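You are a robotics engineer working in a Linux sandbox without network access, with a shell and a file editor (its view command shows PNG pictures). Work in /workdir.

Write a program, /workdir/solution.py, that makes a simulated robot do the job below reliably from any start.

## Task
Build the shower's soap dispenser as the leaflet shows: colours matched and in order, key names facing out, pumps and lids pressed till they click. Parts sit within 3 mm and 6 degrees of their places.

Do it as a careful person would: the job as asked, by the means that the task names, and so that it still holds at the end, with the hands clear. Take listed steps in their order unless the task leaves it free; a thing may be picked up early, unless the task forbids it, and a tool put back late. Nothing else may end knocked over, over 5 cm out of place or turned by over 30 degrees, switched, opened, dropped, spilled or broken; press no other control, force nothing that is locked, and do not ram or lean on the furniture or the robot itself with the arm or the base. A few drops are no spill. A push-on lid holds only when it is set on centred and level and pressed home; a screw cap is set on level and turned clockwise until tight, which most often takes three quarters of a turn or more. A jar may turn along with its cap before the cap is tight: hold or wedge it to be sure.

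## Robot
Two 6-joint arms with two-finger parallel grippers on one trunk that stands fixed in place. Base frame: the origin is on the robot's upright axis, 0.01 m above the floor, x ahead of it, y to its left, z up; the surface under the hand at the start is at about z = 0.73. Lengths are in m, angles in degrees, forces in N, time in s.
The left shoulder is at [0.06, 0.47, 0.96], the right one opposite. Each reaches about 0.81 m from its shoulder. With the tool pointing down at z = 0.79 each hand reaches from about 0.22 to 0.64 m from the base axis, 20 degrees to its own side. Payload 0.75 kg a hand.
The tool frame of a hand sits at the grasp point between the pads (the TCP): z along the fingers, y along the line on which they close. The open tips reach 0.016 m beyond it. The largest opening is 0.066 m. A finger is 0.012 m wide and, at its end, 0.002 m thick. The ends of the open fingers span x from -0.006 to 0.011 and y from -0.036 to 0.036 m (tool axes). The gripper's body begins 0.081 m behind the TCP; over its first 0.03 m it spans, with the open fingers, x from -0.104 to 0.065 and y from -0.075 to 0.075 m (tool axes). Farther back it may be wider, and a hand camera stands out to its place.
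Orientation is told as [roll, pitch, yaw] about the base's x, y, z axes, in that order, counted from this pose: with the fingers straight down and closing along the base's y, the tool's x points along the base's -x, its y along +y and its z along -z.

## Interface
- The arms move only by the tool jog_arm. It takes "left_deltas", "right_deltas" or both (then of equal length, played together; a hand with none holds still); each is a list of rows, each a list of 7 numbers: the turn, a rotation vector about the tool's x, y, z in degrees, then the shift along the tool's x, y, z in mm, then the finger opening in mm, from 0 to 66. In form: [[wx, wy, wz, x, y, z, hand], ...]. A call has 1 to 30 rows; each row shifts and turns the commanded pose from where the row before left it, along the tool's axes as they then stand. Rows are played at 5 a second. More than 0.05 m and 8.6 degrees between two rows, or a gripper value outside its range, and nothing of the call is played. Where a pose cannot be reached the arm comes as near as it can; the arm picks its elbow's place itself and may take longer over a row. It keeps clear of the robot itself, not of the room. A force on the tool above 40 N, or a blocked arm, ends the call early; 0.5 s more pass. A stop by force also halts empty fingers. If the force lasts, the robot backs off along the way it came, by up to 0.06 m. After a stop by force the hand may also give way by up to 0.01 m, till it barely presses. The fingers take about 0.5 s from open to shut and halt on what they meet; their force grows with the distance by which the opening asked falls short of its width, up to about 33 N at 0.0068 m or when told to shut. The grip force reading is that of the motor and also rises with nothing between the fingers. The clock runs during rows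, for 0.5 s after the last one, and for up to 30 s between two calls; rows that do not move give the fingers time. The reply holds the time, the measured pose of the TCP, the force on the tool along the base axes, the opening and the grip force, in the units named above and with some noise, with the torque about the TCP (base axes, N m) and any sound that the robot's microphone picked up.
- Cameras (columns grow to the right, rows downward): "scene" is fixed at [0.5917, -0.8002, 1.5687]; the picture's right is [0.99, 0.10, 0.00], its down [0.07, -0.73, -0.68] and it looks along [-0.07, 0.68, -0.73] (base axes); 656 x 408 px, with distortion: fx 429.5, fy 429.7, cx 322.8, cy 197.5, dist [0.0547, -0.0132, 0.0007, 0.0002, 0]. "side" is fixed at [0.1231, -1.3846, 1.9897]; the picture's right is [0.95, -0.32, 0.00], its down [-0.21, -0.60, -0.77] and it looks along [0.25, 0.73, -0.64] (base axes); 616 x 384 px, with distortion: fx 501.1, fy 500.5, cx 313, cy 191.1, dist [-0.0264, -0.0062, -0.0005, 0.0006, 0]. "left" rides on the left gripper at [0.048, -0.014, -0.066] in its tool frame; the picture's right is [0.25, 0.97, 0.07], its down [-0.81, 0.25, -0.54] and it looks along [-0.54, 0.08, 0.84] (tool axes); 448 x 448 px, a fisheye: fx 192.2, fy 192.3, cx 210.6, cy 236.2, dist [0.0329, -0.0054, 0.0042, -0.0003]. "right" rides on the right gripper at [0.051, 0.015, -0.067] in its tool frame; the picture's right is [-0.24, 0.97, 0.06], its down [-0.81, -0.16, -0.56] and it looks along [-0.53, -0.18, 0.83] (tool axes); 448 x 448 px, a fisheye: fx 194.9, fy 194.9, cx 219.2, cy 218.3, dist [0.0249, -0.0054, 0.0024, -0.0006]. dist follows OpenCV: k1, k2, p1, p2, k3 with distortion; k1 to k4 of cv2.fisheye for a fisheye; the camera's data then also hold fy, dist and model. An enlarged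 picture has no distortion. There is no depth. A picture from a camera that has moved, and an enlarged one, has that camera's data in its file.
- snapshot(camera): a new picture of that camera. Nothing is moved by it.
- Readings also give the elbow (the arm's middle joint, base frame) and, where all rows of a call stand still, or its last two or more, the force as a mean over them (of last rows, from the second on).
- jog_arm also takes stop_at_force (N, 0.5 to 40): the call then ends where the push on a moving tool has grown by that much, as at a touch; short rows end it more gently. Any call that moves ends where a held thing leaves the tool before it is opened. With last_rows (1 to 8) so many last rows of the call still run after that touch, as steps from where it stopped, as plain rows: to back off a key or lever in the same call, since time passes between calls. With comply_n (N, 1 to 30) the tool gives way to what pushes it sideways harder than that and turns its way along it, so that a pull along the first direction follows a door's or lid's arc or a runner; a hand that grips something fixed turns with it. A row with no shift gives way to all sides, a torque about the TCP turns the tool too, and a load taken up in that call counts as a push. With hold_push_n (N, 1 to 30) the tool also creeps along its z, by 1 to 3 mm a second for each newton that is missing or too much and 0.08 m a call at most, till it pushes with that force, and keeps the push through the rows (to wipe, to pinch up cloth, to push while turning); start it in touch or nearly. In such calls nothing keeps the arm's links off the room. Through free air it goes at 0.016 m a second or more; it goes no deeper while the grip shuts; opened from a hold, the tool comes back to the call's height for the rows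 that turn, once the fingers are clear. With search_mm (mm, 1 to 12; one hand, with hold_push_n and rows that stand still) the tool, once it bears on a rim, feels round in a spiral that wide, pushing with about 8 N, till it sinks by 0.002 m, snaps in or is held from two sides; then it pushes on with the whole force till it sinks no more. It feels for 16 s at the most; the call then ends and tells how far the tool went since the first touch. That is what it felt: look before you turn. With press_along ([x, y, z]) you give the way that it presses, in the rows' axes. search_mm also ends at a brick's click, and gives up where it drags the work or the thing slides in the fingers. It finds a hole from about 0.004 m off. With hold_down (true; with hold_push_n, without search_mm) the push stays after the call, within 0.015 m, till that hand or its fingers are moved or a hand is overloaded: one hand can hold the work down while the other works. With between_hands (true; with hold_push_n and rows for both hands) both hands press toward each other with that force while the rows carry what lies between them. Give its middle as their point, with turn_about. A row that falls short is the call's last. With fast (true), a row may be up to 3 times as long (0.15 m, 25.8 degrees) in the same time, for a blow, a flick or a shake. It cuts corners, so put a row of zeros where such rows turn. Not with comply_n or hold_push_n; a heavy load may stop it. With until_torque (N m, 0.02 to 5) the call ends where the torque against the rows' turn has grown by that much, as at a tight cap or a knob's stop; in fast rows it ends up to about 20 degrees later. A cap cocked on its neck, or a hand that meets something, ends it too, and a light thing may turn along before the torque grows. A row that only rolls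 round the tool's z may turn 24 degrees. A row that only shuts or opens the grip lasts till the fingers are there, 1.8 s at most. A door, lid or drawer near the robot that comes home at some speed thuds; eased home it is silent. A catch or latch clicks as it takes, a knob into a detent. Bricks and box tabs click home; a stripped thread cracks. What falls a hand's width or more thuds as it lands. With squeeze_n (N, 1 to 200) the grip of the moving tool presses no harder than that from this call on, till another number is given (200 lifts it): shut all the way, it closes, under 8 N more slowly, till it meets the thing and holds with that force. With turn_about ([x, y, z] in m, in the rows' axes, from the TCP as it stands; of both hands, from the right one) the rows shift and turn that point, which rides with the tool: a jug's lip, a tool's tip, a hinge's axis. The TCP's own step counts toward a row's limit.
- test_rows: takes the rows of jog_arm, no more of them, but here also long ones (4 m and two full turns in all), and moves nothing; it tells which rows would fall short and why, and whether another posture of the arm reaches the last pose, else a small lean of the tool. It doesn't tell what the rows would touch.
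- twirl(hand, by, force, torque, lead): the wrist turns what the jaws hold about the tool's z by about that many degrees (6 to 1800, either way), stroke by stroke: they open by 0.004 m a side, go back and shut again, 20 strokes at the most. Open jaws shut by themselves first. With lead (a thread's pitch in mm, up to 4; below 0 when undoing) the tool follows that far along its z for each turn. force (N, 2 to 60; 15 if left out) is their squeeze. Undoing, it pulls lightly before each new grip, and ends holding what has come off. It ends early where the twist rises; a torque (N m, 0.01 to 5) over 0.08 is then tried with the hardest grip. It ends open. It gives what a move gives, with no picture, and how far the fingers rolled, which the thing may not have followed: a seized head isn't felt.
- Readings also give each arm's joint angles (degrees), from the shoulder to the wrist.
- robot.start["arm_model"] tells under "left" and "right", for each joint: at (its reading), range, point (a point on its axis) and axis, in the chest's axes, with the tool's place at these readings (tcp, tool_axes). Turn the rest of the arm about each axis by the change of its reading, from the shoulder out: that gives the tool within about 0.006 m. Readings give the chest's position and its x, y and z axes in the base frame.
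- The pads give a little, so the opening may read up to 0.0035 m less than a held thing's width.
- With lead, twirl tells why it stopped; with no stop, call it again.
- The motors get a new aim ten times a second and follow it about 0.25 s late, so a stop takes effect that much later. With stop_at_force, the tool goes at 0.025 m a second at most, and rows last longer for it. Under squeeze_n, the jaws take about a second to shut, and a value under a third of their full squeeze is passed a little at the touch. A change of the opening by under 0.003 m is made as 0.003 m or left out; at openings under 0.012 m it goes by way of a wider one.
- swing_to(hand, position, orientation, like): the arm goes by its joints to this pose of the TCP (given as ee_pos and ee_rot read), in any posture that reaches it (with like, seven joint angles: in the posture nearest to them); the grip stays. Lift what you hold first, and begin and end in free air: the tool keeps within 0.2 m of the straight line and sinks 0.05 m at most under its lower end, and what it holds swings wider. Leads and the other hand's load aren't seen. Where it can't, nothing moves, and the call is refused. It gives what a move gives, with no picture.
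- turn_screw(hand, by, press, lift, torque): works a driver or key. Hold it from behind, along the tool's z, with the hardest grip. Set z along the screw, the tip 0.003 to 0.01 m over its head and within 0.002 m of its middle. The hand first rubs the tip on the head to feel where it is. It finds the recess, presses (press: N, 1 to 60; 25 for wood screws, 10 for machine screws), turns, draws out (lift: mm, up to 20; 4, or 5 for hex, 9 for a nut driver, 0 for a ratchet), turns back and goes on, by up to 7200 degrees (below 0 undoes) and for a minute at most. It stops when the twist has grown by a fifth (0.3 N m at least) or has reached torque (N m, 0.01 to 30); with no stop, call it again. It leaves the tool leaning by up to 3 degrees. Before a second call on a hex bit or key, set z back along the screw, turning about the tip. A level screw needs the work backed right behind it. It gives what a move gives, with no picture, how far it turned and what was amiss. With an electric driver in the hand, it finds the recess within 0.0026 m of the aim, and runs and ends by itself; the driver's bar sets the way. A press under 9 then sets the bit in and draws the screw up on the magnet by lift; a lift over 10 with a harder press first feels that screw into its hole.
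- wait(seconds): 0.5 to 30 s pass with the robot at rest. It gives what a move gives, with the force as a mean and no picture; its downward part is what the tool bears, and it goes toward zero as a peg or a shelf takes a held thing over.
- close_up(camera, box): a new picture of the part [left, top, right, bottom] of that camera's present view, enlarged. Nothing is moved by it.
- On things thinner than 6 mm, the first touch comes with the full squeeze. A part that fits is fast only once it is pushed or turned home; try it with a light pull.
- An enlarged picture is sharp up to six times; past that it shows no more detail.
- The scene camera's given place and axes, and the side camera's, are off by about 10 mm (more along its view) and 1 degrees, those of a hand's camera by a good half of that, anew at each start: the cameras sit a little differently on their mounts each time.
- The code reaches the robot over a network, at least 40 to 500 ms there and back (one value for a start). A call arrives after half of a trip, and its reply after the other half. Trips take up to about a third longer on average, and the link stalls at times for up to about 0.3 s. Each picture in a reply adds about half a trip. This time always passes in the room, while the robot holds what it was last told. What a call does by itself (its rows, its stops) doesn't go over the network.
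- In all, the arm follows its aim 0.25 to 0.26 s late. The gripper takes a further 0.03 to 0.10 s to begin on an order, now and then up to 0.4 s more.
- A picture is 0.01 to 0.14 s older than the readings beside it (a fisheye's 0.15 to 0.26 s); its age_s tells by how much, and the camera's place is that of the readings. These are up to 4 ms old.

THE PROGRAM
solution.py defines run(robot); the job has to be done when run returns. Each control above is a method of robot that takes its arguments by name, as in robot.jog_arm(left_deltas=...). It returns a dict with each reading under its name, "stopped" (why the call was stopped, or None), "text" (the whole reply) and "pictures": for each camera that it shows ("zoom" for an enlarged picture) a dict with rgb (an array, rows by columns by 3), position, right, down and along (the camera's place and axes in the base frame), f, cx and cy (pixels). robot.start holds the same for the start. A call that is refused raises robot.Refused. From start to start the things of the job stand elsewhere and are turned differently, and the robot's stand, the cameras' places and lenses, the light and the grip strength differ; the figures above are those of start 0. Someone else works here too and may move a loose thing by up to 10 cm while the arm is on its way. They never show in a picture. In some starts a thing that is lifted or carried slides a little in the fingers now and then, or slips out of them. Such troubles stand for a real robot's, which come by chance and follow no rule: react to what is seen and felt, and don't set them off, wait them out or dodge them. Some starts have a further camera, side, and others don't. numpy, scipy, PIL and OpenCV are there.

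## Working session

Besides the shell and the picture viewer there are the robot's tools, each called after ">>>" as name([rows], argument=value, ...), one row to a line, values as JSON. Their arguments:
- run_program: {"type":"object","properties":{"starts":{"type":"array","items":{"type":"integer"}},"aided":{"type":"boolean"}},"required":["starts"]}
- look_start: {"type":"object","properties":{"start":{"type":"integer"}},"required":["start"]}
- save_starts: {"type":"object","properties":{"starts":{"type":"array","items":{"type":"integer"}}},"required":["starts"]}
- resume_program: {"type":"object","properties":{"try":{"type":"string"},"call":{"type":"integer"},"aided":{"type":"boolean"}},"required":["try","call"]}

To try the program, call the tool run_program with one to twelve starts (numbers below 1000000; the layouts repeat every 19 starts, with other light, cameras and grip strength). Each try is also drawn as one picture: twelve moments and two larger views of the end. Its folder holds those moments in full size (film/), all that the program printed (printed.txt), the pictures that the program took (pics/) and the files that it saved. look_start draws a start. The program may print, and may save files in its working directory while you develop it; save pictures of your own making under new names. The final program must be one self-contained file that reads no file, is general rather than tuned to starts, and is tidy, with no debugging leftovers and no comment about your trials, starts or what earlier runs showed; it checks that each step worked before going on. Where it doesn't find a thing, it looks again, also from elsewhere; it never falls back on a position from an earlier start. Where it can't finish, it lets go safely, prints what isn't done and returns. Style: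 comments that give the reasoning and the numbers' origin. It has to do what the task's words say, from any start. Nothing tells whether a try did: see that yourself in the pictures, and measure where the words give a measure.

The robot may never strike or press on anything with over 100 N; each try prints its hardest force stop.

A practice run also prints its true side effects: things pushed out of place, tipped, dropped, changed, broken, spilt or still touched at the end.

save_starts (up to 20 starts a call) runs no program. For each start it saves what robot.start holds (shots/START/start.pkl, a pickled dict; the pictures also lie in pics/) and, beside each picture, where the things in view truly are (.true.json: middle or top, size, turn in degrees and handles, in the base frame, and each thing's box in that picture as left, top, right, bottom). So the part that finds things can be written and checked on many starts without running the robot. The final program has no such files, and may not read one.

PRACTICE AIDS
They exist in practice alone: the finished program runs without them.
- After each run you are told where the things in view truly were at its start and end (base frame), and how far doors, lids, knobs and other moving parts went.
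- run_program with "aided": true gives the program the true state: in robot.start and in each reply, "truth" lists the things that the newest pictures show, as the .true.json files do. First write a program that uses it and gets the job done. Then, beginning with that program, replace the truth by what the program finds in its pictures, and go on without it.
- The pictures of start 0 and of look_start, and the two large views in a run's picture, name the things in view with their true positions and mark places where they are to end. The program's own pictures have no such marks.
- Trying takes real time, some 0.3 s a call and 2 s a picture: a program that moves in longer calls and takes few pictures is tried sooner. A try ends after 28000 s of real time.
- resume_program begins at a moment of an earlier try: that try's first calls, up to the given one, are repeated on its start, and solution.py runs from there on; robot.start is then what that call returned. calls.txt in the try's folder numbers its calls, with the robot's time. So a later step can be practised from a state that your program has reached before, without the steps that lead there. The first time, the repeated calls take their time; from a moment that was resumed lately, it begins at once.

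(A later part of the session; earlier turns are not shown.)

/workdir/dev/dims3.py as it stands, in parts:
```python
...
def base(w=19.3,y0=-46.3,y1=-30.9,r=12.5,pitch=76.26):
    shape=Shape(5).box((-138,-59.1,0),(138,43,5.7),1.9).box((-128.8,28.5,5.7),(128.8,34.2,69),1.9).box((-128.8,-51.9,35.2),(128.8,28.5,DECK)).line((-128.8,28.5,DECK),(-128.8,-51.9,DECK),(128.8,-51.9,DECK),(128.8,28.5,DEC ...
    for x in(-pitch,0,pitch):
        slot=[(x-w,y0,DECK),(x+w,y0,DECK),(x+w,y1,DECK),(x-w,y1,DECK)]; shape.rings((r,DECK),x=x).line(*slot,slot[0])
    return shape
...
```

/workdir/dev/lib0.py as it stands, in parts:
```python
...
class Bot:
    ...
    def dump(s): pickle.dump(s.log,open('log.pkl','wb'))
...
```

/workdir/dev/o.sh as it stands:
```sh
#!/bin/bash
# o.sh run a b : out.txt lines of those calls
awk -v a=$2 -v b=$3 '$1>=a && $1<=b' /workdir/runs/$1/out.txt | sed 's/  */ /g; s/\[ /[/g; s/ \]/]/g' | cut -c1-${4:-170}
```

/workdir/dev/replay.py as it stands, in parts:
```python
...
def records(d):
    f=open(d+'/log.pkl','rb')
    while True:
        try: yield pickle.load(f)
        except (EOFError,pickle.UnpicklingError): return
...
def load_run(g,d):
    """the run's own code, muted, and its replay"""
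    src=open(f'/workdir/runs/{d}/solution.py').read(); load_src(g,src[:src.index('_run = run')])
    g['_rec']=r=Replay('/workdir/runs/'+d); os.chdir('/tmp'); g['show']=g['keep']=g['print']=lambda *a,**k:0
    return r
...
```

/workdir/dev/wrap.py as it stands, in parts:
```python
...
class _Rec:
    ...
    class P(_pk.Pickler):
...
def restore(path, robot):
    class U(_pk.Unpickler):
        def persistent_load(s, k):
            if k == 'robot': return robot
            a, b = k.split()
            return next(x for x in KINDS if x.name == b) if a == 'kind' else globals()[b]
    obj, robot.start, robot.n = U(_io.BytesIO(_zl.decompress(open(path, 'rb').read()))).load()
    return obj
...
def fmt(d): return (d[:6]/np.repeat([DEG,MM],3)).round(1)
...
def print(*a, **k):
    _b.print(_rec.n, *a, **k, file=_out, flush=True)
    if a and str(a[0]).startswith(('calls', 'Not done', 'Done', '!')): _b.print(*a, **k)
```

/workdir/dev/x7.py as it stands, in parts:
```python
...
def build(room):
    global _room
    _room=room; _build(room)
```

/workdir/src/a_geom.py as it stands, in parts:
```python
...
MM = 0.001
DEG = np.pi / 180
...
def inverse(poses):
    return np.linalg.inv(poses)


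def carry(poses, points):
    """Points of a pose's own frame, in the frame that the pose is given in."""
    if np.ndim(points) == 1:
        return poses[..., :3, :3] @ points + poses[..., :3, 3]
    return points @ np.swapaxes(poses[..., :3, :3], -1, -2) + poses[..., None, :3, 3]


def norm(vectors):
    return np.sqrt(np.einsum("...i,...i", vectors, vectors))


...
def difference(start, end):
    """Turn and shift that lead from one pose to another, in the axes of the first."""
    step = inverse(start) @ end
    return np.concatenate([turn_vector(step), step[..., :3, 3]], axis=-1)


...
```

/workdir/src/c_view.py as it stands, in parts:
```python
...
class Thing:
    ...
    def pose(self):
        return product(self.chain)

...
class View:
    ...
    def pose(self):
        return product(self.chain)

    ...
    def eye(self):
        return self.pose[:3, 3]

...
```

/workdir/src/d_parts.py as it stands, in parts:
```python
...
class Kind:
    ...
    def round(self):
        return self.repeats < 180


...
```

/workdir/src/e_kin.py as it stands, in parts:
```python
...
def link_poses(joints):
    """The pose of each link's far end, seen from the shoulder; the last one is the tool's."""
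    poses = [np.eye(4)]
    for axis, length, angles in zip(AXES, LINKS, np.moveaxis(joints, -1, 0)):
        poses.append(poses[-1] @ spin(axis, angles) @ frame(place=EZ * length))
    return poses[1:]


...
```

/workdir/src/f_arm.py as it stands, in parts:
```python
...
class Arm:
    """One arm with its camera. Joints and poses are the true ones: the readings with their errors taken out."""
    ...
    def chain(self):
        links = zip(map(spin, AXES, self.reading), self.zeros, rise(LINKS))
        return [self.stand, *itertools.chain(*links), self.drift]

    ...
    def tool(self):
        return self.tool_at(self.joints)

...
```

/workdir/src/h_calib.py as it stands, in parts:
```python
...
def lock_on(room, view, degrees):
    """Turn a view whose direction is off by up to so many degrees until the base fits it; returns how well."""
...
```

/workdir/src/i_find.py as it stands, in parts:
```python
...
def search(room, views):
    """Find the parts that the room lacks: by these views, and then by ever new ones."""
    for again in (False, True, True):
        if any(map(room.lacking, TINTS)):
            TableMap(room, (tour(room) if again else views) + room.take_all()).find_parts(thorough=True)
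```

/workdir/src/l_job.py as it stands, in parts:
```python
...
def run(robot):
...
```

View /workdir/pics/a2.png

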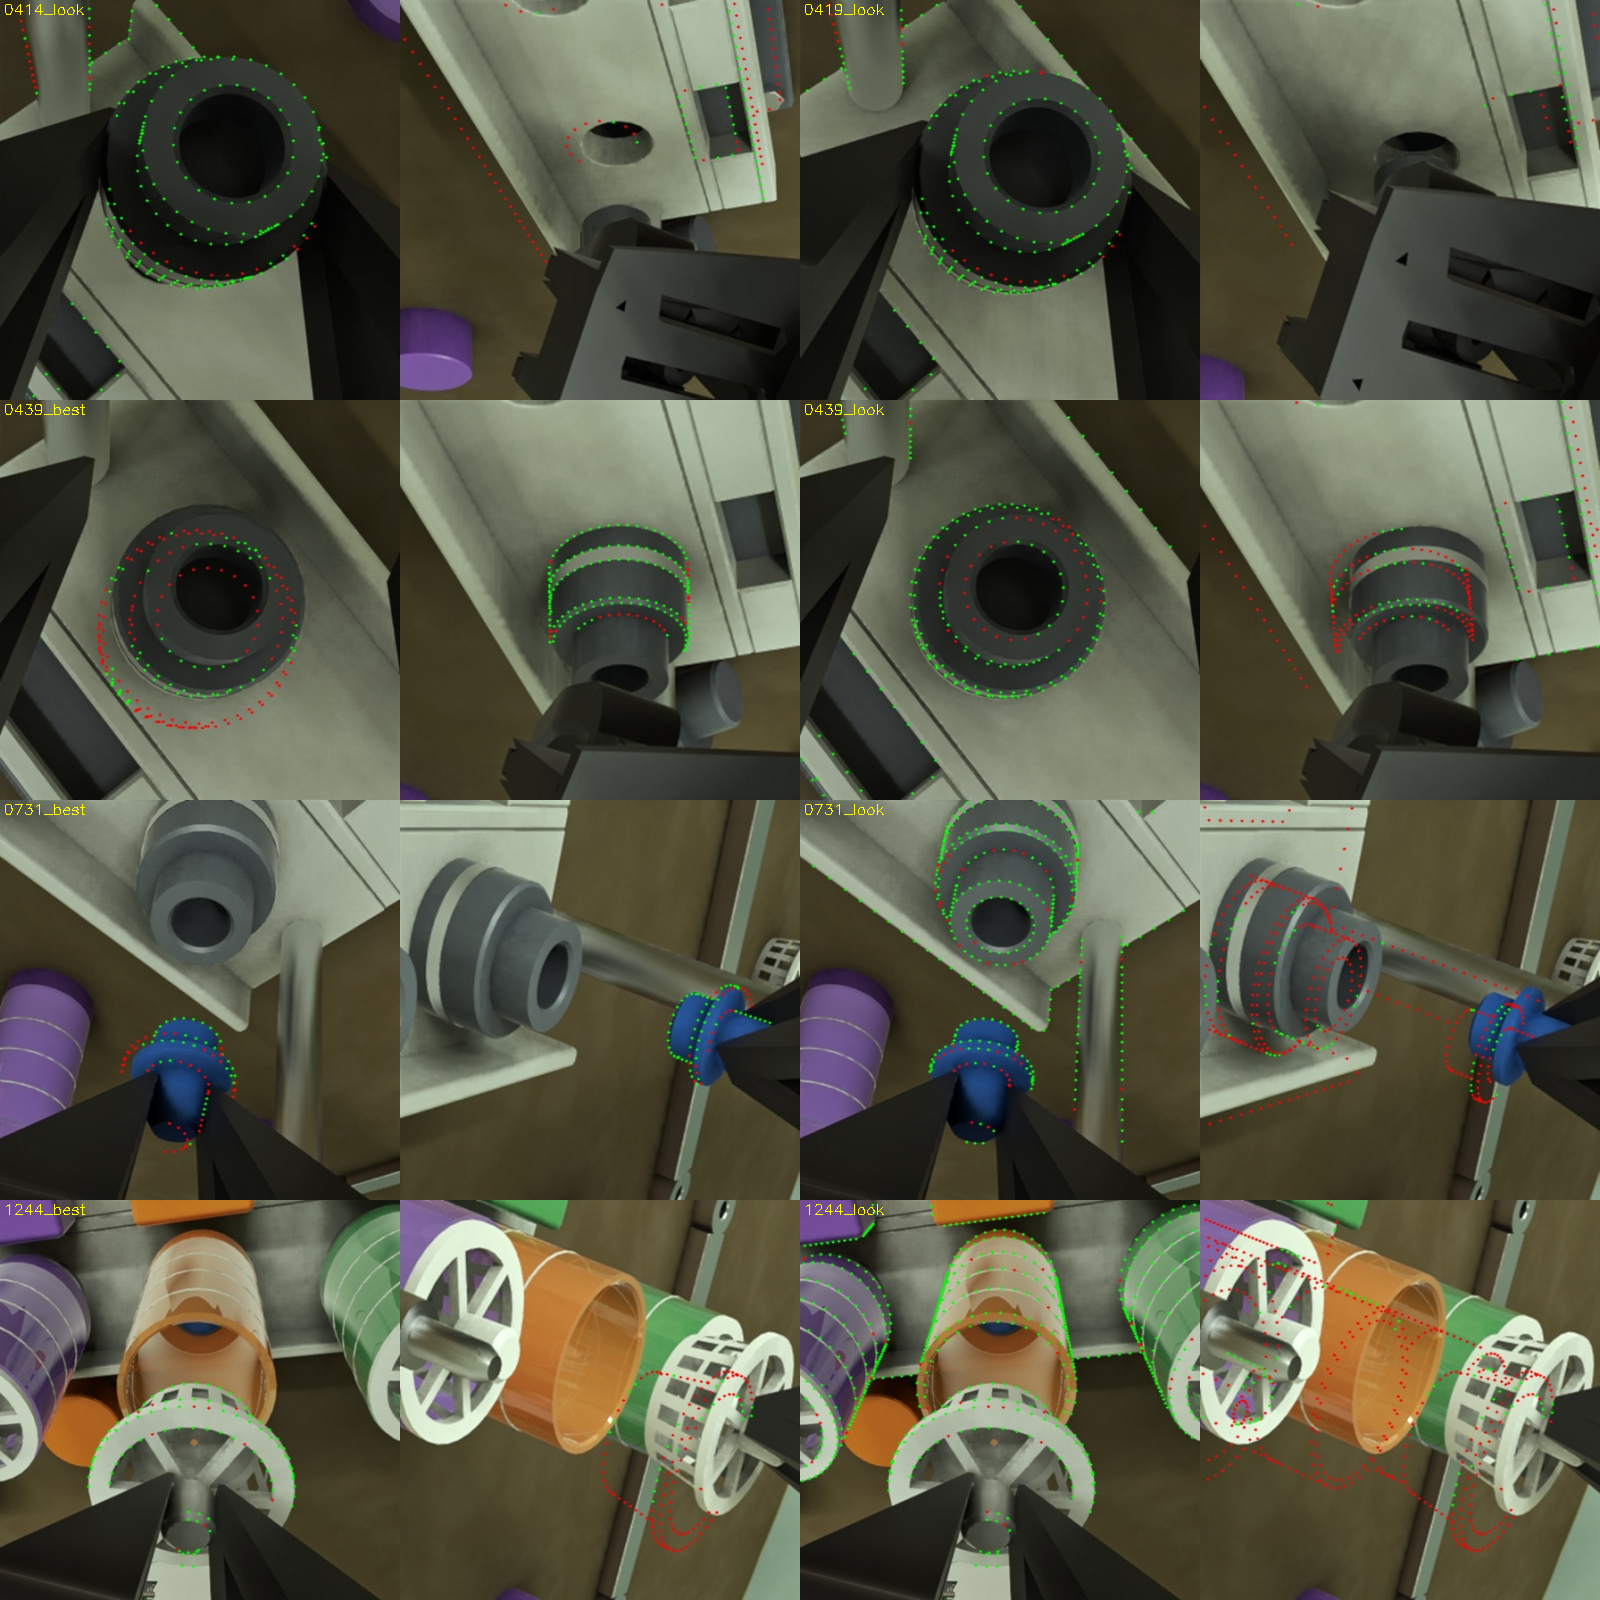

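```bash
cd /workdir && dev/o.sh 030_start126 0 270 200 | grep -v identify | head -20; for r in runs/02[6-9]_* runs/030_*; do echo -n "$r "; grep -h " look " $r/out.txt | python3 -c "
import sys,re,numpy as np
a=[];q=[]
for l in sys.stdin:
    m=re.search(r'\] \[([0-9., ]*)\] ([0-9.]+)\$',l.strip())
    if m: a.append(float(m[2])); q.append(min([float(x) for x in m[1].split(',') if x] or [0]))
print(len(a),np.sort(a)[:5],np.sort(q)[:5])"; done
```

```text
8 base scene 0.88 1.0 [0.47 0.328 0.736]
122 leaflet 0.89 0.985 [0.197 0.252 0.001]
130 pale green key scene -1 0.73 0.0
130 pale green key side 1 0.24 0.46
130 pale green key scene -1 0.73 0.0
130 pale green key side 1 0.24 0.46
136 pale orange key scene -1 0.56 0.0
136 pale orange key side 1 0.5 0.46
136 pale orange key scene -1 0.56 0.0
136 pale orange key side 1 0.5 0.46
142 pale purple key side 1 0.25 0.0
142 pale purple key scene -1 0.81 0.4
142 pale purple key side 1 0.25 0.0
142 pale purple key scene -1 0.81 0.4
214 adjust 0.84 [0.5 0.5 0.5 0.51 0.51 0.53] [array([0.005, 0.006, -0. , 0.004, -0.002, -0.002, 0.]), array([-0.002, 0.003, -0. , -0. , 0.003, -0.003, 0.])]
214 plan grey pump 7.0 moves 1 left grip 6 [1.8 3.2]
226 grey pump found [0.2 -0.1 0. -2.9 0.5 -2.5] 0.9
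234 grip [0.1 0.5 -0.3] [-0.1 -0. -0.3 0.3 1. -0.] -1.9
238 ! Setback: EMULATED slip of grey pump at [404. -161. 59.] 238
239 ! Setback: the grey pump has slipped out of the fingers 239
runs/026_start5 0 [] []
runs/027_start5 4 [0.86 0.92 0.92 0.93] [0.82 0.83 0.85 0.91]
runs/028_start101 90 [0.76 0.8  0.82 0.82 0.82] [0.28 0.33 0.33 0.46 0.58]
runs/028_start102 64 [0.74 0.8  0.81 0.82 0.82] [0.67 0.68 0.7  0.72 0.73]
runs/028_start103 64 [0.76 0.78 0.78 0.8  0.81] [0.59 0.59 0.61 0.62 0.63]
runs/028_start104 20 [0.84 0.87 0.88 0.88 0.88] [0.78 0.8  0.8  0.8  0.81]
runs/028_start105 63 [0.71 0.83 0.83 0.84 0.84] [0.37 0.65 0.66 0.67 0.68]
runs/028_start106 64 [0.72 0.82 0.83 0.83 0.83] [0.62 0.63 0.64 0.65 0.66]
runs/028_start107 68 [0.24 0.29 0.48 0.54 0.55] [0.23 0.25 0.25 0.26 0.28]
runs/028_start108 63 [0.72 0.82 0.83 0.84 0.85] [0.5  0.67 0.68 0.7  0.72]
runs/029_start109 58 [0.82 0.82 0.83 0.84 0.86] [0.64 0.68 0.71 0.71 0.71]
runs/029_start110 57 [0.81 0.83 0.83 0.84 0.84] [0.66 0.69 0.69 0.7  0.7 ]
runs/029_start111 57 [0.8  0.8  0.82 0.82 0.82] [0.26 0.51 0.62 0.63 0.66]
runs/029_start112 58 [0.84 0.85 0.85 0.86 0.86] [0.63 0.64 0.64 0.69 0.7 ]
runs/029_start113 59 [0.79 0.81 0.82 0.82 0.83] [0.62 0.63 0.63 0.64 0.64]
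runs/029_start114 59 [0.81 0.82 0.82 0.83 0.83] [0.45 0.47 0.52 0.6  0.61]
runs/029_start115 58 [0.85 0.85 0.86 0.86 0.86] [0.63 0.64 0.65 0.7  0.7 ]
runs/029_start116 58 [0.8  0.82 0.83 0.84 0.85] [0.64 0.64 0.68 0.68 0.71]
runs/029_start117 59 [0.83 0.83 0.83 0.84 0.84] [0.19 0.61 0.66 0.66 0.67]
runs/029_start118 57 [0.83 0.85 0.85 0.86 0.86] [0.68 0.69 0.69 0.7  0.7 ]
runs/029_start119 57 [0.8  0.81 0.82 0.83 0.83] [0.65 0.66 0.67 0.67 0.68]
runs/030_start120 60 [0.79 0.84 0.84 0.84 0.85] [0.54 0.59 0.61 0.62 0.62]
runs/030_start121 57 [0.82 0.83 0.83 0.84 0.84] [0.67 0.69 0.7  0.71 0.71]
runs/030_start122 6 [0.88 0.88 0.9  0.9  0.92] [0.79 0.84 0.84 0.85 0.85]
runs/030_start123 63 [0.77 0.78 0.8  0.82 0.82] [0.56 0.6  0.61 0.64 0.64]
runs/030_start124 6 [0.77 0.79 0.85 0.91 0.94] [0.77 0.81 0.82 0.84 0.84]
runs/030_start125 12 [0.86 0.88 0.89 0.89 0.9 ] [0.69 0.7  0.76 0.77 0.77]
runs/030_start126 51 [0.43 0.51 0.56 0.61 0.64] [0.16 0.2  0.25 0.56 0.57]
runs/030_start127 36 [0.82 0.84 0.85 0.85 0.85] [0.34 0.47 0.53 0.68 0.7 ]
```

```bash
cd /workdir && cat > dev/t46.py <<'E'
# t46.py run : for each look, the joints of both arms and the quality
from replay import *
import re
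d=sys.argv[1]; thr=float(sys.argv[2]) if len(sys.argv)>2 else 2
L={int(l.split()[0]):l.strip() for l in open(f'/workdir/runs/{d}/out.txt') if ' look ' in l}
for i,(n,k,r) in enumerate(records('/workdir/runs/'+d)):
    if isinstance(r,dict) and 'left_joint angles' in r: last=r
    if i in L and float(L[i].split()[-1])<thr: print(i,np.delete(last['left_joint angles'],2).round(),np.delete(last['right_joint angles'],2).round(),L[i][L[i].rindex('['):])
E
cd dev; python3 t46.py 030_start126; python3 t46.py 028_start107 .75
```

```text
357 [  36.   17.  129. -139.   19.  -28.] [30. 58. 60. 85. 71. 86.] [0.9, 0.87] 0.91
360 [  36.   22.  129. -142.   22.  -25.] [30. 58. 60. 85. 71. 86.] [0.89, 0.85] 0.96
381 [  36.   17.  128. -134.   17.  -34.] [30. 58. 60. 85. 71. 86.] [0.77, 0.84] 0.95
414 [ 35.  20. 123. -70.  50. -50.] [ 58.  50.  33.  10.  57. -33.] [0.88] 0.43
419 [ 34.  23. 122. -70.  47. -49.] [ 58.  50.  33.  10.  57. -33.] [0.87] 0.56
439 [ 34.  20. 122. -65.  49. -55.] [ 58.  50.  33.  10.  57. -33.] [0.75, 0.25] 0.64
471 [ 29.  15. 126. -64.  36. -69.] [45. 48. 57. 69. 48. 83.] [0.89, 0.75] 0.86
474 [ 30.  19. 127. -72.  35. -58.] [45. 48. 57. 69. 48. 83.] [0.82, 0.67] 0.85
494 [ 30.  15. 126. -68.  37. -64.] [45. 48. 57. 69. 48. 83.] [0.88, 0.87] 0.91
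553 [ 44.  23. 127. -93.  51. 142.] [ 36.  54.  54.  78.  61. 107.] [0.79, 0.83] 0.87
557 [ 44.  28. 126. -97.  52. 148.] [ 36.  54.  54.  78.  61. 107.] [0.82, 0.79] 0.92
586 [ 44.  28. 126. -97.  53. 149.] [ 36.  54.  54.  78.  61. 107.] [0.81, 0.78] 0.91
615 [ 44.  29. 126. -96.  53. 149.] [ 36.  54.  54.  78.  61. 107.] [0.86, 0.79] 0.9
639 [ 44.  25. 126. -93.  53. 144.] [ 36.  54.  54.  78.  61. 107.] [0.83, 0.8] 0.88
646 [ 22.  18. 104.   3.  48.   1.] [ 25. -41. 111.  -2.  65.  -1.] [0.9] 0.74
666 [ 22.  18. 104.   3.  48.   1.] [ 25. -41. 111.  -2.  65.  -1.] [0.9, 0.79] 0.86
688 [ 29.  16. 105.   9.  39. -18.] [ 57.  14.  96.   7.  27. -10.] [0.57, 0.66] 0.89
691 [ 29.  20. 105.  10.  36. -18.] [ 57.  14.  96.   7.  27. -10.] [0.6, 0.75] 0.88
705 [ 29.  16. 104.  10.  40. -18.] [ 57.  14.  96.   7.  27. -10.] [0.81, 0.71] 0.89
731 [ 24.   9. 119. -35.  40.  79.] [49. 56. 37. 45. 51.  2.] [0.64, 0.2] 0.51
740 [ 17.  13. 120. -20.  28.  65.] [49. 56. 37. 45. 51.  2.] [0.56, 0.6] 0.89
771 [ 24.  13. 122. -43.  34.  88.] [49. 56. 37. 45. 51.  2.] [0.72, 0.69] 0.89
787 [ 20.  10. 114. -19.  43.  64.] [49. 56. 37. 45. 51.  2.] [0.84, 0.76] 0.9
875 [ 22.  16. 104.   3.  50.  -0.] [51. 39. 68. 48. 36. -5.] [0.79, 0.78] 0.89
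878 [ 22.  19. 105.   4.  46.  -1.] [51. 39. 68. 48. 36. -5.] [0.79, 0.76] 0.89
892 [ 22.  16. 103.   4.  51.  -0.] [51. 39. 68. 48. 36. -5.] [0.82, 0.73] 0.88
925 [ 17.   7. 127.  -8.  27.  24.] [ 84.  51.  40. -41.  58.  75.] [0.81, 0.83] 0.88
928 [ 18.  12. 129. -14.  21.  30.] [ 84.  51.  40. -41.  58.  75.] [0.83, 0.77] 0.85
944 [ 17.   7. 126.  -8.  29.  24.] [ 84.  51.  40. -41.  58.  75.] [0.85, 0.79] 0.88
972 [  36.   19.  105.   -5.   47. -142.] [  93.   41.   76.  -80.   62. -102.] [0.61, 0.82] 0.87
976 [  37.   24.  106.   -7.   42. -140.] [  93.   41.   76.  -80.   62. -102.] [0.81, 0.83] 0.85
991 [  36.   20.  103.   -3.   49. -143.] [  93.   41.   76.  -80.   62. -102.] [0.85, 0.82] 0.85
1017 [ 24.  19. 105.   4.  56.  21.] [ 86.  55.  37. -52.  68.   4.] [0.8, 0.86] 0.89
1020 [ 24.  23. 106.   3.  52.  22.] [ 86.  55.  37. -52.  68.   4.] [0.82, 0.86] 0.94
1040 [ 24.  20. 103.   3.  58.  22.] [ 86.  55.  37. -52.  68.   4.] [0.83, 0.85] 0.87
1060 [  9.  11. 103.  12.  60. -58.] [  74.   54.   56. -100.   27.  -40.] [0.88, 0.79] 0.87
1063 [  9.  13. 104.  13.  58. -58.] [  74.   54.   56. -100.   27.  -41.] [0.91, 0.83] 0.86
1076 [  9.  12. 102.  12.  60. -58.] [  74.   54.   56. -100.   27.  -41.] [0.92, 0.79] 0.91
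1096 [ 30.  19.  90.   7.  61. -25.] [29. 50. 45. 61. 80.  6.] [0.91, 0.85] 0.82
1099 [ 30.  20.  92.   7.  58. -25.] [29. 50. 45. 61. 80.  6.] [0.9, 0.88] 0.85
1112 [ 30.  19.  91.   6.  60. -25.] [29. 50. 45. 61. 80.  6.] [0.9, 0.86] 0.87
1135 [ 23.  19.  91.   3.  71. -30.] [54. 26. 68. 21. 46. 23.] [0.93, 0.85] 0.88
1138 [ 23.  20.  92.   3.  68. -30.] [54. 26. 68. 21. 46. 23.] [0.93, 0.85] 0.89
1148 [ 23.  18.  91.   3.  70. -30.] [54. 26. 68. 21. 46. 23.] [0.9, 0.83] 0.93
1172 [ 13.  13.  92.   3.  75. -40.] [ 71.  51.  30. -26.  52. -32.] [0.81, 0.83] 0.9
1175 [ 13.  13.  95.   3.  71. -40.] [ 71.  51.  30. -26.  52. -32.] [0.81, 0.84] 0.89
1185 [ 13.  12.  92.   4.  75. -40.] [ 71.  51.  30. -26.  52. -32.] [0.87, 0.83] 0.92
1208 [31. 10. 98.  4. 52. -2.] [41. 35. 84. 96. 47. 62.] [0.85, 0.86] 0.92
1211 [ 31.  11. 100.   3.  49.  -2.] [41. 35. 84. 96. 47. 62.] [0.82, 0.86] 0.93
1221 [31. 10. 97.  3. 52. -2.] [41. 35. 84. 96. 47. 62.] [0.85, 0.8] 0.93
1244 [23. 10. 96.  3. 64. -0.] [38. 48. 33. 47. 75. -4.] [0.83, 0.16] 0.61
396 [ 42.  20. 125. -81.  42. -50.] [35. 58. 41. 66. 64. 75.] [0.85, 0.26] 0.24
402 [ 41.  24. 125. -86.  42. -44.] [35. 58. 41. 66. 64. 75.] [0.64, 0.65] 0.29
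520 [ 24.   9. 119. -36.  40.  80.] [40. 60. 40. 73. 54. 57.] [0.28, 0.69] 0.55
523 [ 19.  11. 123. -28.  25.  75.] [40. 60. 40. 73. 54. 57.] [0.23, 0.62] 0.55
935 [ 30.  16.  87.   5.  66. -13.] [32. 58. 37. 70. 72. 68.] [0.7, 0.25] 0.48
939 [33. 25. 77. -1. 78. -9.] [32. 58. 37. 70. 72. 68.] [0.8, 0.39] 0.54
954 [ 32.  17.  86.   2.  68. -10.] [32. 58. 37. 70. 72. 68.] [0.86, 0.25] 0.57
```

```bash
cd /workdir && ls runs/030_start126/state_* | tr '\n' ' '; cat > dev/t47.py <<'E'
# t47.py run state stop: replay and print the drifts at each look, and what a wide search finds
from replay import *
d,n0,stop=sys.argv[1],int(sys.argv[2]),int(sys.argv[3])
r=load_run(globals(),d)
if '_cmd' in globals() and len(sys.argv)<5: Arm.command=_cmd
for _ in range(n0): next(r.it)
room=restore(f'/workdir/runs/{d}/state_{n0}.z',r); r.stop=stop; _room=room
_look=look
def look(room,arms,part,seat):
    views,m=_look(room,arms,part,seat)
    P(r.n,[ (a.side,fmt(difference(np.eye(4),a.drift.pose))) for a in arms])
    for v in views:
        ch=v.chain; q=lock_on(room,v,4); P('    ',v.camera,round(q,2),fmt(v.chain[-1].offset)); v.chain=ch
    return views,m
for a in room.arms.values(): P(a.side,(a.offsets/DEG).round(2),fmt(a.stand.offset),fmt(a.mount.offset))
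try: build(room)
except End as e: P(e)
E
cd dev; python3 t47.py 030_start126 1221 1244; python3 t47.py 030_start126 705 787;  python3 t47.py 030_start126 381 439
```

```text
runs/030_start126/state_1040.z runs/030_start126/state_1076.z runs/030_start126/state_1112.z runs/030_start126/state_1148.z runs/030_start126/state_1185.z runs/030_start126/state_1221.z runs/030_start126/state_1244.z runs/030_start126/state_1276.z runs/030_start126/state_1277.z runs/030_start126/state_1297.z runs/030_start126/state_1300.z runs/030_start126/state_214.z runs/030_start126/state_238.z runs/030_start126/state_239.z runs/030_start126/state_293.z runs/030_start126/state_294.z runs/030_start126/state_381.z runs/030_start126/state_439.z runs/030_start126/state_494.z runs/030_start126/state_666.z runs/030_start126/state_705.z runs/030_start126/state_787.z runs/030_start126/state_807.z runs/030_start126/state_808.z runs/030_start126/state_892.z runs/030_start126/state_944.z runs/030_start126/state_991.z left [-0.22 -0.37 -0.02  3.21  0.31 -2.3 ] [ 0.3  0.4 -0.   3.5 -1.6 -2. ] [  0.4   0.4   0.2   0.8   0.6 -10.9]
right [-0.1  -0.59  0.38  2.5  -4.37  0.57] [-0.1  0.2 -0.  -0.1  2.6 -3.4] [-0.1  0.3  0.2 -0.4 -2.9  3.6]
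1244 [('left', array([-0. ,  0. , -0. ,  0.2, -0.4, -0.4])), ('right', array([-0. , -0.1, -0.1, -0.8,  0.5, -0.1]))]
     left 0.25 [  3.3   5.3  -2.3   6.5  14.8 -38.3]
     right 0.2 [-0.4  0.4  0.  -5.3 24.1 12.4]
stop
left [-0.22 -0.37 -0.02  3.21  0.31 -2.3 ] [ 0.3  0.4 -0.   3.5 -1.6 -2. ] [  0.4   0.4   0.2   0.8   0.6 -10.9]
right [-0.1  -0.59  0.38  2.5  -4.37  0.57] [-0.1  0.2 -0.  -0.1  2.6 -3.4] [-0.1  0.3  0.2 -0.4 -2.9  3.6]
731 [('left', array([-0. , -0.1, -0. ,  0.5, -0.4, -0.6])), ('right', array([ 0.2, -0.1,  0. , -0.5, -1.1, -0.1]))]
     left 0.61 [  0.8   0.6   1.   -5.2   6.  -14.4]
     right 0.85 [-0.3 -0.4  0.2 -3.7  3.5 -2.1]
740 [('left', array([-0.1, -0.1, -0. ,  0.6, -0.6, -0.8])), ('right', array([ 0.7, -0.5,  0.1, -0.6, -4.5, -1. ]))]
     left 0.78 [ 0.2 -0.2  0.2  0.1  0.7 -1. ]
     right 0.83 [ 0.3 -0.4  0.5  0.9  3.1 -1.1]
771 [('left', array([-0.1, -0.2, -0. ,  0.6, -0.9, -0.9])), ('right', array([ 0.7, -0.5,  0.2, -0.6, -4.8, -1.4]))]
     left 0.71 [-0.8  0.3  0.7 -2.8 -1.4 -9.2]
     right 0.83 [ 0.1 -0.3  0.1  1.5  1.5 -1.2]
787 [('left', array([-0.1, -0.2, -0. ,  0.7, -0.8,  0.1])), ('right', array([ 0.6, -0.5,  0.3, -0.5, -4.9, -1.6]))]
     left 0.61 [ 4.7  1.8 -2.5 -2.7 16.9  4.8]
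     right 0.84 [ 0.1 -0.3  0.   1.8  1.4 -1. ]
stop
left [-0.22 -0.37 -0.02  3.21  0.31 -2.3 ] [ 0.3  0.4 -0.   3.5 -1.6 -2. ] [  0.4   0.4   0.2   0.8   0.6 -10.9]
right [-0.1  -0.59  0.38  2.5  -4.37  0.57] [-0.1  0.2 -0.  -0.1  2.6 -3.4] [-0.1  0.3  0.2 -0.4 -2.9  3.6]
414 [('left', array([-0. , -0.1,  0. , -1.5,  0.3, -1.7])), ('right', array([0.1, 0.3, 0. , 1.3, 0.1, 0.2]))]
     left 0.73 [ 2.   0.8  0.2 -2.1  6.2 -0.1]
     right 0.89 [-0.2 -0.5 -0.  -2.2 -0.1 -2.7]
419 [('left', array([-0.1, -0.1,  0. , -1.5,  0.2, -2.2])), ('right', array([-0.1,  0.4, -0. ,  1.5,  0.4,  0.1]))]
     left 0.69 [ 1.   1.9  0.7 -4.8  2.3  0.5]
     right 0.49 [  1.4   0.    5.7 -24.7  19.8 -23.1]
439 [('left', array([-0.1, -0.1,  0. , -1.2,  0.3, -2.1])), ('right', array([ 0.1,  0.4,  0.1,  1.5, -0.1, -0.1]))]
     left 0.79 [-0.2  0.1 -0.  -0.2 -0.6 -0.2]
     right 0.71 [  0.7   0.1   4.1 -17.8  16.4 -23.5]
stop
```

```bash
cd /workdir && cat > dev/t48.py <<'E'
# t48.py run...: the drifts kept in each state (after a check_seat), with the joints
from replay import *
import re
for d in sys.argv[1:]:
    r=load_run(globals(),d); P(d)
    for n in sorted(int(re.findall(r'state_(\d+)',f)[0]) for f in glob.glob(f'/workdir/runs/{d}/state_*.z')):
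        room=restore(f'/workdir/runs/{d}/state_{n}.z',r); t=room.base.middle
        s=''
        for a in room.arms.values():
            T0=a.stand.pose@link_poses(a.joints)[-1]; e=carry(a.tool@inverse(T0),t)-t
            s+=f' | {(a.reading/DEG).round().astype(int)} {fmt(difference(np.eye(4),a.drift.pose))} {(e/MM).round(1)}'
        P(n,s)
E
cd dev; python3 t48.py 030_start126 028_start107 | cut -d'|' -f1,3
```

```text
030_start126
214  | [ 52  55  26 -17  92 -77] [-0.1 -0.  -0.  -0.1  0.6  0.6] [-0.5 -0.4 -1. ]
238  | [ 25 -30 100  -2  65  -1] [0. 0. 0. 0. 0. 0.] [0. 0. 0.]
239  | [ 25 -30 100  -2  65  -1] [0. 0. 0. 0. 0. 0.] [0. 0. 0.]
293  | [ 25 -29  99  -2  65   0] [0. 0. 0. 0. 0. 0.] [-0. -0.  0.]
294  | [ 25 -29  99  -2  65   0] [0. 0. 0. 0. 0. 0.] [-0. -0.  0.]
381  | [30 69 49 85 71 86] [-0.  -0.1  0.1 -0.2 -2.8 -2.1] [-2.3 -2.4  0.6]
439  | [ 58  62  21  10  57 -33] [ 0.1  0.4  0.1  1.5 -0.1 -0.1] [ 0.4 -2.3 -2. ]
494  | [45 59 45 69 48 83] [-0.1 -0.1  0.2 -1.4 -2.1 -1.3] [-1.3 -2.1 -1.4]
666  | [ 25 -29  99  -2  65  -1] [-0.2  0.2  0.1 -0.6  0.4  0.5] [-2.1  1.6  0.8]
705  | [57 25 84  7 27 -9] [-0.3 -0.1 -0.  -0.3  0.3  0.9] [-1.5  1.9  0.4]
787  | [49 67 26 45 51  2] [ 0.6 -0.5  0.3 -0.5 -4.9 -1.6] [ 5.1 -4.4 -3.6]
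807  | [40 51 53 -3 71  3] [0. 0. 0. 0. 0. 0.] [0. 0. 0.]
808  | [40 51 53 -3 71  3] [0. 0. 0. 0. 0. 0.] [0. 0. 0.]
892  | [51 50 56 48 36 -5] [ 0.2 -0.2  0.1  1.9 -1.   0.4] [-0.3 -1.  -2.1]
944  | [ 84  62  28 -41  58  75] [ 0.1  0.1  0.1  1.4 -0.9  0.3] [-0.6 -1.4 -2.2]
991  | [  93   52   64  -80   62 -102] [ 0.1  0.1  0.   0.5  0.4 -0. ] [-0.1  0.6  0.8]
1040  | [ 85  66  26 -52  68   4] [-0.   0.  -0.1  1.7  0.4  0.5] [ 0.5 -1.4 -1.3]
1076  | [  74   65   45 -100   27  -40] [ 0.   0.3 -0.  -1.2  1.5 -0.7] [ 0.2 -1.3 -1. ]
1112  | [29 62 34 61 80  6] [ 0.1 -0.3  0.2  0.6 -3.5 -1.1] [ 1.9 -2.8 -3.6]
1148  | [54 37 57 21 46 23] [-0.1 -0.1  0.1  1.7 -0.4 -0.4] [-1.2 -0.4 -0.2]
1185  | [ 71  62  18 -26  52 -32] [-0.4  0.2 -0.   0.7  1.2 -2.5] [-3.  -3.5 -1.1]
1221  | [41 46 73 96 47 62] [-0.2 -0.1  0.2  0.1 -2.  -1.5] [-1.3 -1.5 -0. ]
1244  | [38 59 22 47 75 -4] [-0.  -0.1 -0.1 -0.8  0.5 -0.1] [0.9 0.8 1.2]
1276  | [ 25 -30 100  -3  65  -1] [0. 0. 0. 0. 0. 0.] [0. 0. 0.]
1277  | [ 25 -30 100  -3  65  -1] [0. 0. 0. 0. 0. 0.] [0. 0. 0.]
1297  | [29 60 26 10 71 96] [0. 0. 0. 0. 0. 0.] [0. 0. 0.]
1300  | [ 25 -29  99  -2  65  -1] [0. 0. 0. 0. 0. 0.] [-0.  0.  0.]
028_start107
163  | [ 25 -30 100  -3  65   1] [-0.2  0.   0.1  1.4  0.2 -0.3] [-3.4  1.1  0.9]
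303  | [ 25 -30 100  -2  65   0] [0. 0. 0. 0. 0. 0.] [ 0. -0.  0.]
364  | [ 25 -30 100  -2  65   0] [0. 0. 0. 0. 0. 0.] [ 0.  0. -0.]
459  | [ 25 -30 100  -3  65   1] [0. 0. 0. 0. 0. 0.] [-0.  0.  0.]
493  | [36 68 45 78 59 87] [ 0.  -0.2  0.2 -0.  -0.9 -0.4] [-1.  -0.5 -0.4]
565  | [40 72 29 73 54 57] [-0.1 -0.5  0.  -4.3  1.9 -0.9] [ 5.4 -1.9 -3.4]
623  | [ 50  50  53  52  41 -46] [ 0.1  0.2  0.   0.4 -0.5  0.8] [ 0.2 -0.  -1.6]
680  | [ 78  48  59 -45  30  31] [-0.1  0.3 -0.  -0.  -0.1  1.1] [ 0.2  0.2 -1.7]
721  | [ 86  72  21 -52  64  -4] [-0.1  0.1 -0.   0.6  0.3  0.3] [ 0.3 -0.8 -0.9]
771  | [  85   39   97 -111   50  -95] [-0.   0.2 -0.1  0.4  0.3  0.5] [0.  1.  1.1]
804  | [53 61 42 70 30 28] [ 0.2 -0.1  0.1 -1.6 -2.9  1.1] [ 0.3 -0.7 -4. ]
841  | [33 64 29 63 72 20] [ 0.2 -0.4  0.3 -4.7 -1.8 -2. ] [ 6.5 -2.5 -3. ]
877  | [ 83  63  26 -56  59 105] [-0.1  0.1 -0.   1.6 -1.8  0.5] [-0.7 -0.1 -2.4]
913  | [ 70  46  42 -13  40  30] [-0.1  0.4 -0.1  0.4  1.  -0.5] [-2.7 -0.4 -1. ]
954  | [32 69 26 70 72 68] [ 0.1 -0.4 -0.3 -1.2  1.3  1.6] [ 2.4  0.8 -3.1]
986  | [38 56 46 74 55 55] [ 0.1 -0.2  0.1  0.6 -1.1  0.4] [-1.4 -0.4 -1.3]
1044  | [ 25 -30 100  -3  65   1] [0. 0. 0. 0. 0. 0.] [-0.  0.  0.]
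1093  | [ 25 -30 100  -3  65   1] [0. 0. 0. 0. 0. 0.] [0. 0. 0.]
1146  | [ 24 -30 100  -2  65   0] [0. 0. 0. 0. 0. 0.] [-0. -0.  0.]
1194  | [ 25 -30 100  -2  65   0] [0. 0. 0. 0. 0. 0.] [-0. -0.  0.]
```

```bash
cd /workdir && cat > dev/t49.py <<'E'
# drift statistics over runs
from replay import *
import re
rows=[]
for d in sorted(os.path.basename(p) for p in glob.glob('/workdir/runs/0[23][089]_start1*')):
    if d<'028': continue
    r=load_run(globals(),d)
    sits={int(l.split()[0]) for l in open(f'/workdir/runs/{d}/out.txt') if ' sits ' in l and 'Setback' not in l}
    out={'left':[],'right':[]}
    for n in sorted(int(re.findall(r'state_(\d+)',f)[0]) for f in glob.glob(f'/workdir/runs/{d}/state_*.z')):
        if n not in sits: continue
        room=restore(f'/workdir/runs/{d}/state_{n}.z',r); t=room.base.middle
        for a in room.arms.values():
            T0=a.stand.pose@link_poses(a.joints)[-1]; e=carry(a.tool@inverse(T0),t)-t
            rows.append(dict(run=d,side=a.side,n=n,joints=a.joints,e=e,t=carry(inverse(T0),t),drift=difference(np.eye(4),a.drift.pose))); out[a.side].append(norm(e)/MM)
    P(d,int(d[9:])%19,room.base.pose[:2,3].round(2),{k:(np.median(v).round(1),np.sort(v)[-3:].round(1)) for k,v in out.items() if v})
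pickle.dump(rows,open('/workdir/dev/drifts.pkl','wb'))
E
cd dev; python3 t49.py
```

```text
028_start101 6 [ 0.51 -0.05] {'left': (1.5, array([1.9, 2.1, 2.4])), 'right': (1.1, array([1.6, 1.8, 2. ]))}
028_start102 7 [0.45 0.23] {'left': (0.6, array([0.7, 0.8, 1.6])), 'right': (1.4, array([2.1, 2.2, 2.2]))}
028_start103 8 [ 0.54 -0.01] {'left': (0.9, array([1.5, 1.6, 1.6])), 'right': (1.0, array([1.2, 1.3, 1.8]))}
028_start104 9 [ 0.54 -0.01] {}
028_start105 10 [0.48 0.22] {'left': (0.9, array([1.3, 1.4, 1.9])), 'right': (1.4, array([1.9, 2.2, 2.6]))}
028_start106 11 [0.45 0.26] {'left': (0.5, array([1. , 1.8, 1.8])), 'right': (1.3, array([1.6, 1.8, 2.5]))}
028_start107 12 [0.46 0.3 ] {'left': (0.8, array([1.1, 1.6, 1.9])), 'right': (2.2, array([4.1, 6.7, 7.6]))}
028_start108 13 [0.48 0.22] {'left': (0.7, array([0.8, 1.4, 1.5])), 'right': (0.9, array([1. , 1.1, 1.7]))}
029_start109 14 [0.46 0.14] {'left': (0.6, array([0.8, 1.2, 1.6])), 'right': (0.9, array([1.4, 1.4, 1.6]))}
029_start110 15 [0.47 0.21] {'left': (0.5, array([0.8, 1.4, 1.6])), 'right': (1.0, array([1.5, 1.6, 2. ]))}
029_start111 16 [0.47 0.06] {'left': (0.8, array([1.1, 1.2, 1.7])), 'right': (1.1, array([1.8, 2.4, 3.5]))}
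029_start112 17 [0.45 0.09] {'left': (1.1, array([1.5, 1.7, 1.8])), 'right': (1.7, array([2.1, 2.1, 2.3]))}
029_start113 18 [0.49 0.15] {'left': (0.6, array([1.1, 1.3, 1.4])), 'right': (1.1, array([1.7, 1.7, 1.9]))}
029_start114 0 [ 0.53 -0.01] {'left': (1.3, array([1.6, 1.8, 1.8])), 'right': (1.2, array([1.5, 1.7, 1.9]))}
029_start115 1 [0.44 0.35] {'left': (1.1, array([1.4, 1.8, 2. ])), 'right': (1.3, array([2. , 2. , 2.2]))}
029_start116 2 [0.44 0.06] {'left': (0.9, array([1.3, 1.4, 1.5])), 'right': (1.9, array([2.4, 2.5, 2.8]))}
029_start117 3 [0.43 0.33] {'left': (0.9, array([1.1, 1.3, 1.6])), 'right': (0.9, array([1.8, 1.8, 1.8]))}
029_start118 4 [0.5 0.1] {'left': (0.9, array([1.3, 1.4, 1.6])), 'right': (1.0, array([1.5, 1.5, 1.8]))}
029_start119 5 [ 0.47 -0.06] {'left': (1.5, array([1.6, 1.7, 2.8])), 'right': (1.6, array([2. , 2.1, 2.2]))}
030_start120 6 [ 0.51 -0.05] {'left': (0.9, array([1.4, 1.4, 2.1])), 'right': (0.8, array([1.4, 1.4, 1.5]))}
030_start121 7 [0.45 0.23] {'left': (0.7, array([0.9, 0.9, 1.3])), 'right': (1.0, array([1.3, 1.5, 1.8]))}
030_start122 8 [ 0.54 -0.01] {'left': (0.8, array([0.7, 1. ])), 'right': (1.2, array([1. , 1.3]))}
030_start123 9 [ 0.51 -0.02] {'left': (1.2, array([1.9, 2.2, 3. ])), 'right': (1.9, array([2.3, 2.7, 3.1]))}
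030_start124 10 [0.48 0.22] {'left': (0.8, array([0.7, 1. ])), 'right': (0.7, array([0.7, 0.8]))}
030_start125 11 [0.45 0.26] {'left': (0.7, array([0.6, 0.8, 1.7])), 'right': (0.8, array([0.8, 0.8, 1.4]))}
030_start126 12 [0.46 0.3 ] {'left': (0.9, array([2.4, 2.5, 2.6])), 'right': (2.7, array([4.8, 5. , 7.7]))}
030_start127 13 [0.48 0.22] {'left': (0.5, array([0.9, 1.5, 1.7])), 'right': (1.4, array([1.9, 2.1, 2.1]))}
```

```bash
cd /workdir && cat > dev/t50.py <<'E'
from replay import *
import re
for d in sys.argv[1:]:
    r=load_run(globals(),d); P(d)
    n=min(int(re.findall(r'state_(\d+)',f)[0]) for f in glob.glob(f'/workdir/runs/{d}/state_*.z'))
    room=restore(f'/workdir/runs/{d}/state_{n}.z',r)
    for a in room.arms.values(): P(a.side,(a.offsets/DEG).round(2),fmt(a.stand.offset),fmt(a.mount.offset))
    P('yaw',np.arctan2(room.base.pose[1,0],room.base.pose[0,0])/DEG, room.scale)
    for i,(nm,k,q) in enumerate(records('/workdir/runs/'+d)):
        if isinstance(q,dict) and 'right_joint angles' in q: last=q
        if i>90: break
        if nm=='close_up' and k['camera']=='right': P('   ',i,np.delete(last['right_joint angles'],2).round())
    P([l.strip() for l in open(f'/workdir/runs/{d}/out.txt') if 'lock' in l and 'clock' not in l or 'adjust' in l])
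E
cd dev; python3 t50.py 030_start126 028_start107 029_start115 029_start117 028_start101 030_start120
```

```text
030_start126
left [-0.22 -0.37 -0.02  3.21  0.31 -2.3 ] [ 0.3  0.4 -0.   3.5 -1.6 -2. ] [  0.4   0.4   0.2   0.8   0.6 -10.9]
right [-0.1  -0.59  0.38  2.5  -4.37  0.57] [-0.1  0.2 -0.  -0.1  2.6 -3.4] [-0.1  0.3  0.2 -0.4 -2.9  3.6]
yaw -90.7835210118976 0.9646611700726049
    52 [64. 35. 55. -4. 52. 10.]
    57 [ 40.  22. 107. 108.  42.  71.]
    63 [  94.   22.  110. -104.   54.  -66.]
    68 [  38.   20.   85.   46.   48. -105.]
    74 [ 88.  34.  70. -54.  56. 102.]
    79 [ 98.  55.  30. -64.  86. -67.]
    85 [ 53.  16. 109.  98.  24. -21.]
['214 adjust 0.84 [0.5  0.5  0.5  0.51 0.51 0.53] [array([ 0.005,  0.006, -0.   ,  0.004, -0.002, -0.002,  0.   ]), array([-0.002,  0.003, -0.   , -0.   ,  0.003, -0.003,  0.   ])]']
028_start107
left [-0.14 -0.18 -0.09  3.24  0.18 -2.09] [ 0.3  0.4 -0.   2.  -0.7 -1.8] [ 0.5  0.1  0.1 -5.2  0.2  0.2]
right [-0.03 -0.2  -0.04  2.45 -4.45 -0.53] [-0.1  0.2 -0.  -1.4 -0.4 -1.7] [ 0.3  0.4  0.3 -4.4  5.   4.2]
yaw -90.6614965795932 0.9719055463708082
    53 [63. 29. 66.  6. 39.  2.]
    58 [  80.    5.  115.  -89.   32. -107.]
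    63 [ 82.  47.  54. -60.  50. 109.]
    69 [  34.   22.   82.   51.   60. -109.]
    74 [ 44.  37.  79.  70.  37. 106.]
    80 [102.  50.  55. -72.  83. -70.]
    86 [27. 30. 94. 88. 61. 10.]
['163 adjust 0.84 [0.47 0.48 0.49 0.49 0.5  0.51] [array([ 0.005,  0.007, -0.   ,  0.002, -0.001, -0.002,  0.   ]), array([-0.002,  0.004, -0.   , -0.001, -0.   , -0.002,  0.   ])]']
029_start115
left [-0.58 -0.05 -0.02  2.1   0.03  5.32] [ 0.1  0.2 -0.1 -0.2 -2.4 -0.9] [ 0.2 -0.   0.1  2.7  2.3 -0.8]
right [ 0.03 -1.   -0.19 -0.47  0.88 -0.65] [-0.4  1.   0.   0.1 -0.3 -0.7] [ 0.4 -0.  -0.  -3.  -5.   0.5]
yaw -81.2879897747134 0.9769657873301926
    52 [ 70.  42.  60. -15.  29.  -6.]
    57 [ 50.  41.  74.  80.  25. 101.]
    62 [ 55.  16. 106. 100.  20. -22.]
    68 [  96.   47.   65.  -80.   60. -100.]
    73 [ 91.  36.  54. -41.  56.  98.]
    78 [ 55.  21.  80.  22.  37. -87.]
    83 [ 80.  22. 102. -97.  28. -36.]
['161 adjust 0.85 [0.28 0.3  0.44 0.44 0.47 0.49] [array([ 0.002,  0.003, -0.001, -0.   , -0.002, -0.001,  0.   ]), array([-0.007,  0.017,  0.   ,  0.   , -0.   , -0.001,  0.   ])]']
029_start117
left [-0.77  0.11 -0.24  4.4   2.15  0.63] [ 0.3  0.1 -0.1 -0.1 -0.1 -2.1] [ 0.6 -0.2 -0.2  4.6 -1.7  9.6]
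right [-0.96  0.34  0.06  4.49 -0.53 -0.46] [-0.1 -0.3 -0.1 -1.2 -0.3  0.4] [ 0.3 -0.3 -0.2 -2.6  0.8  2.8]
yaw -76.6560627133056 1.00528034764242
    53 [ 66.  33.  63.  -3.  43. -18.]
    58 [51. 36. 78. 78. 27. 96.]
    64 [  92.   32.   96. -109.   44. -109.]
    69 [ 93.  30.  63. -46.  58. 101.]
    74 [ 54.   8. 112.  93.  24.   1.]
    79 [  57.   18.   92.   22.   20. -106.]
    84 [30. 56. 46. 69. 78.  4.]
['164 adjust 0.84 [0.3  0.39 0.46 0.47 0.5  0.52] [array([ 0.006,  0.002, -0.001, -0.   , -0.   , -0.002,  0.   ]), array([-0.001, -0.006, -0.002, -0.001, -0.   ,  0.   ,  0.   ])]']
028_start101
left [-0.32 -0.3   0.14  0.68 -1.23 -0.1 ] [ 0.1  0.3 -0.   1.2 -1.7 -1. ] [  0.4   0.   -0.    1.5 -10.9 -13.3]
right [-0.64  0.13 -0.46  1.57 -0.72  0.81] [ 0.1  0.2 -0.1 -1.9 -1.1 -0.9] [-0.2 -0.   0.  -0.2 -2.3 -3.9]
yaw -89.80379297436761 0.9736440643697045
    51 [ 48.  18.  79. -10.  64.  16.]
    56 [  26.    0.  133.   89.   23. -100.]
    61 [  84.   -7.  139.  -92.   48. -101.]
    67 [-10.   3. 136.  85.  66. 105.]
    74 [  90.   53.   44.  -64.  100. -109.]
    80 [ 73. -13. 139. -70.  39.  91.]
    86 [  1.  44.  37.  53. 108.  96.]
['168 adjust 0.84 [0.31 0.34 0.43 0.45 0.46 0.48] [array([ 0.002,  0.005, -0.001,  0.001, -0.002, -0.001,  0.   ]), array([ 0.001,  0.003, -0.001, -0.002, -0.001, -0.001,  0.   ])]']
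030_start120
left [-0.18 -0.29 -0.07  0.68 -1.19 -0.81] [ 0.3  0.4 -0.  -0.6  0.7 -1.7] [-0.   0.3  0.1 -0.  -2.4  7. ]
right [-0.46  0.21 -0.59  1.53 -0.73  1.64] [ 0.1  0.2 -0.1 -0.4 -0.2 -2.9] [-0.  -0.2 -0.1  2.4  1.6  8.3]
yaw -89.66751014179 0.9767527740939187
    52 [48.  8. 84. -3. 65. 20.]
    57 [  17.  -43.  150.   40.   37. -102.]
    62 [  71.  -17.  148. -103.   34.  -74.]
    67 [  61.   43.   36.  -28.   96. -110.]
    73 [ -5.   1. 136.  86.  57. 100.]
    78 [ 68.  -5. 142. -98.  34.  46.]
    84 [  1.  40.  74.  55.  90. -67.]
['164 adjust 0.85 [0.17 0.44 0.45 0.45 0.45 0.49] [array([ 0.006,  0.006, -0.   , -0.001,  0.001, -0.002,  0.   ]), array([ 0.001,  0.003, -0.001, -0.   , -0.   , -0.003,  0.   ])]']
```

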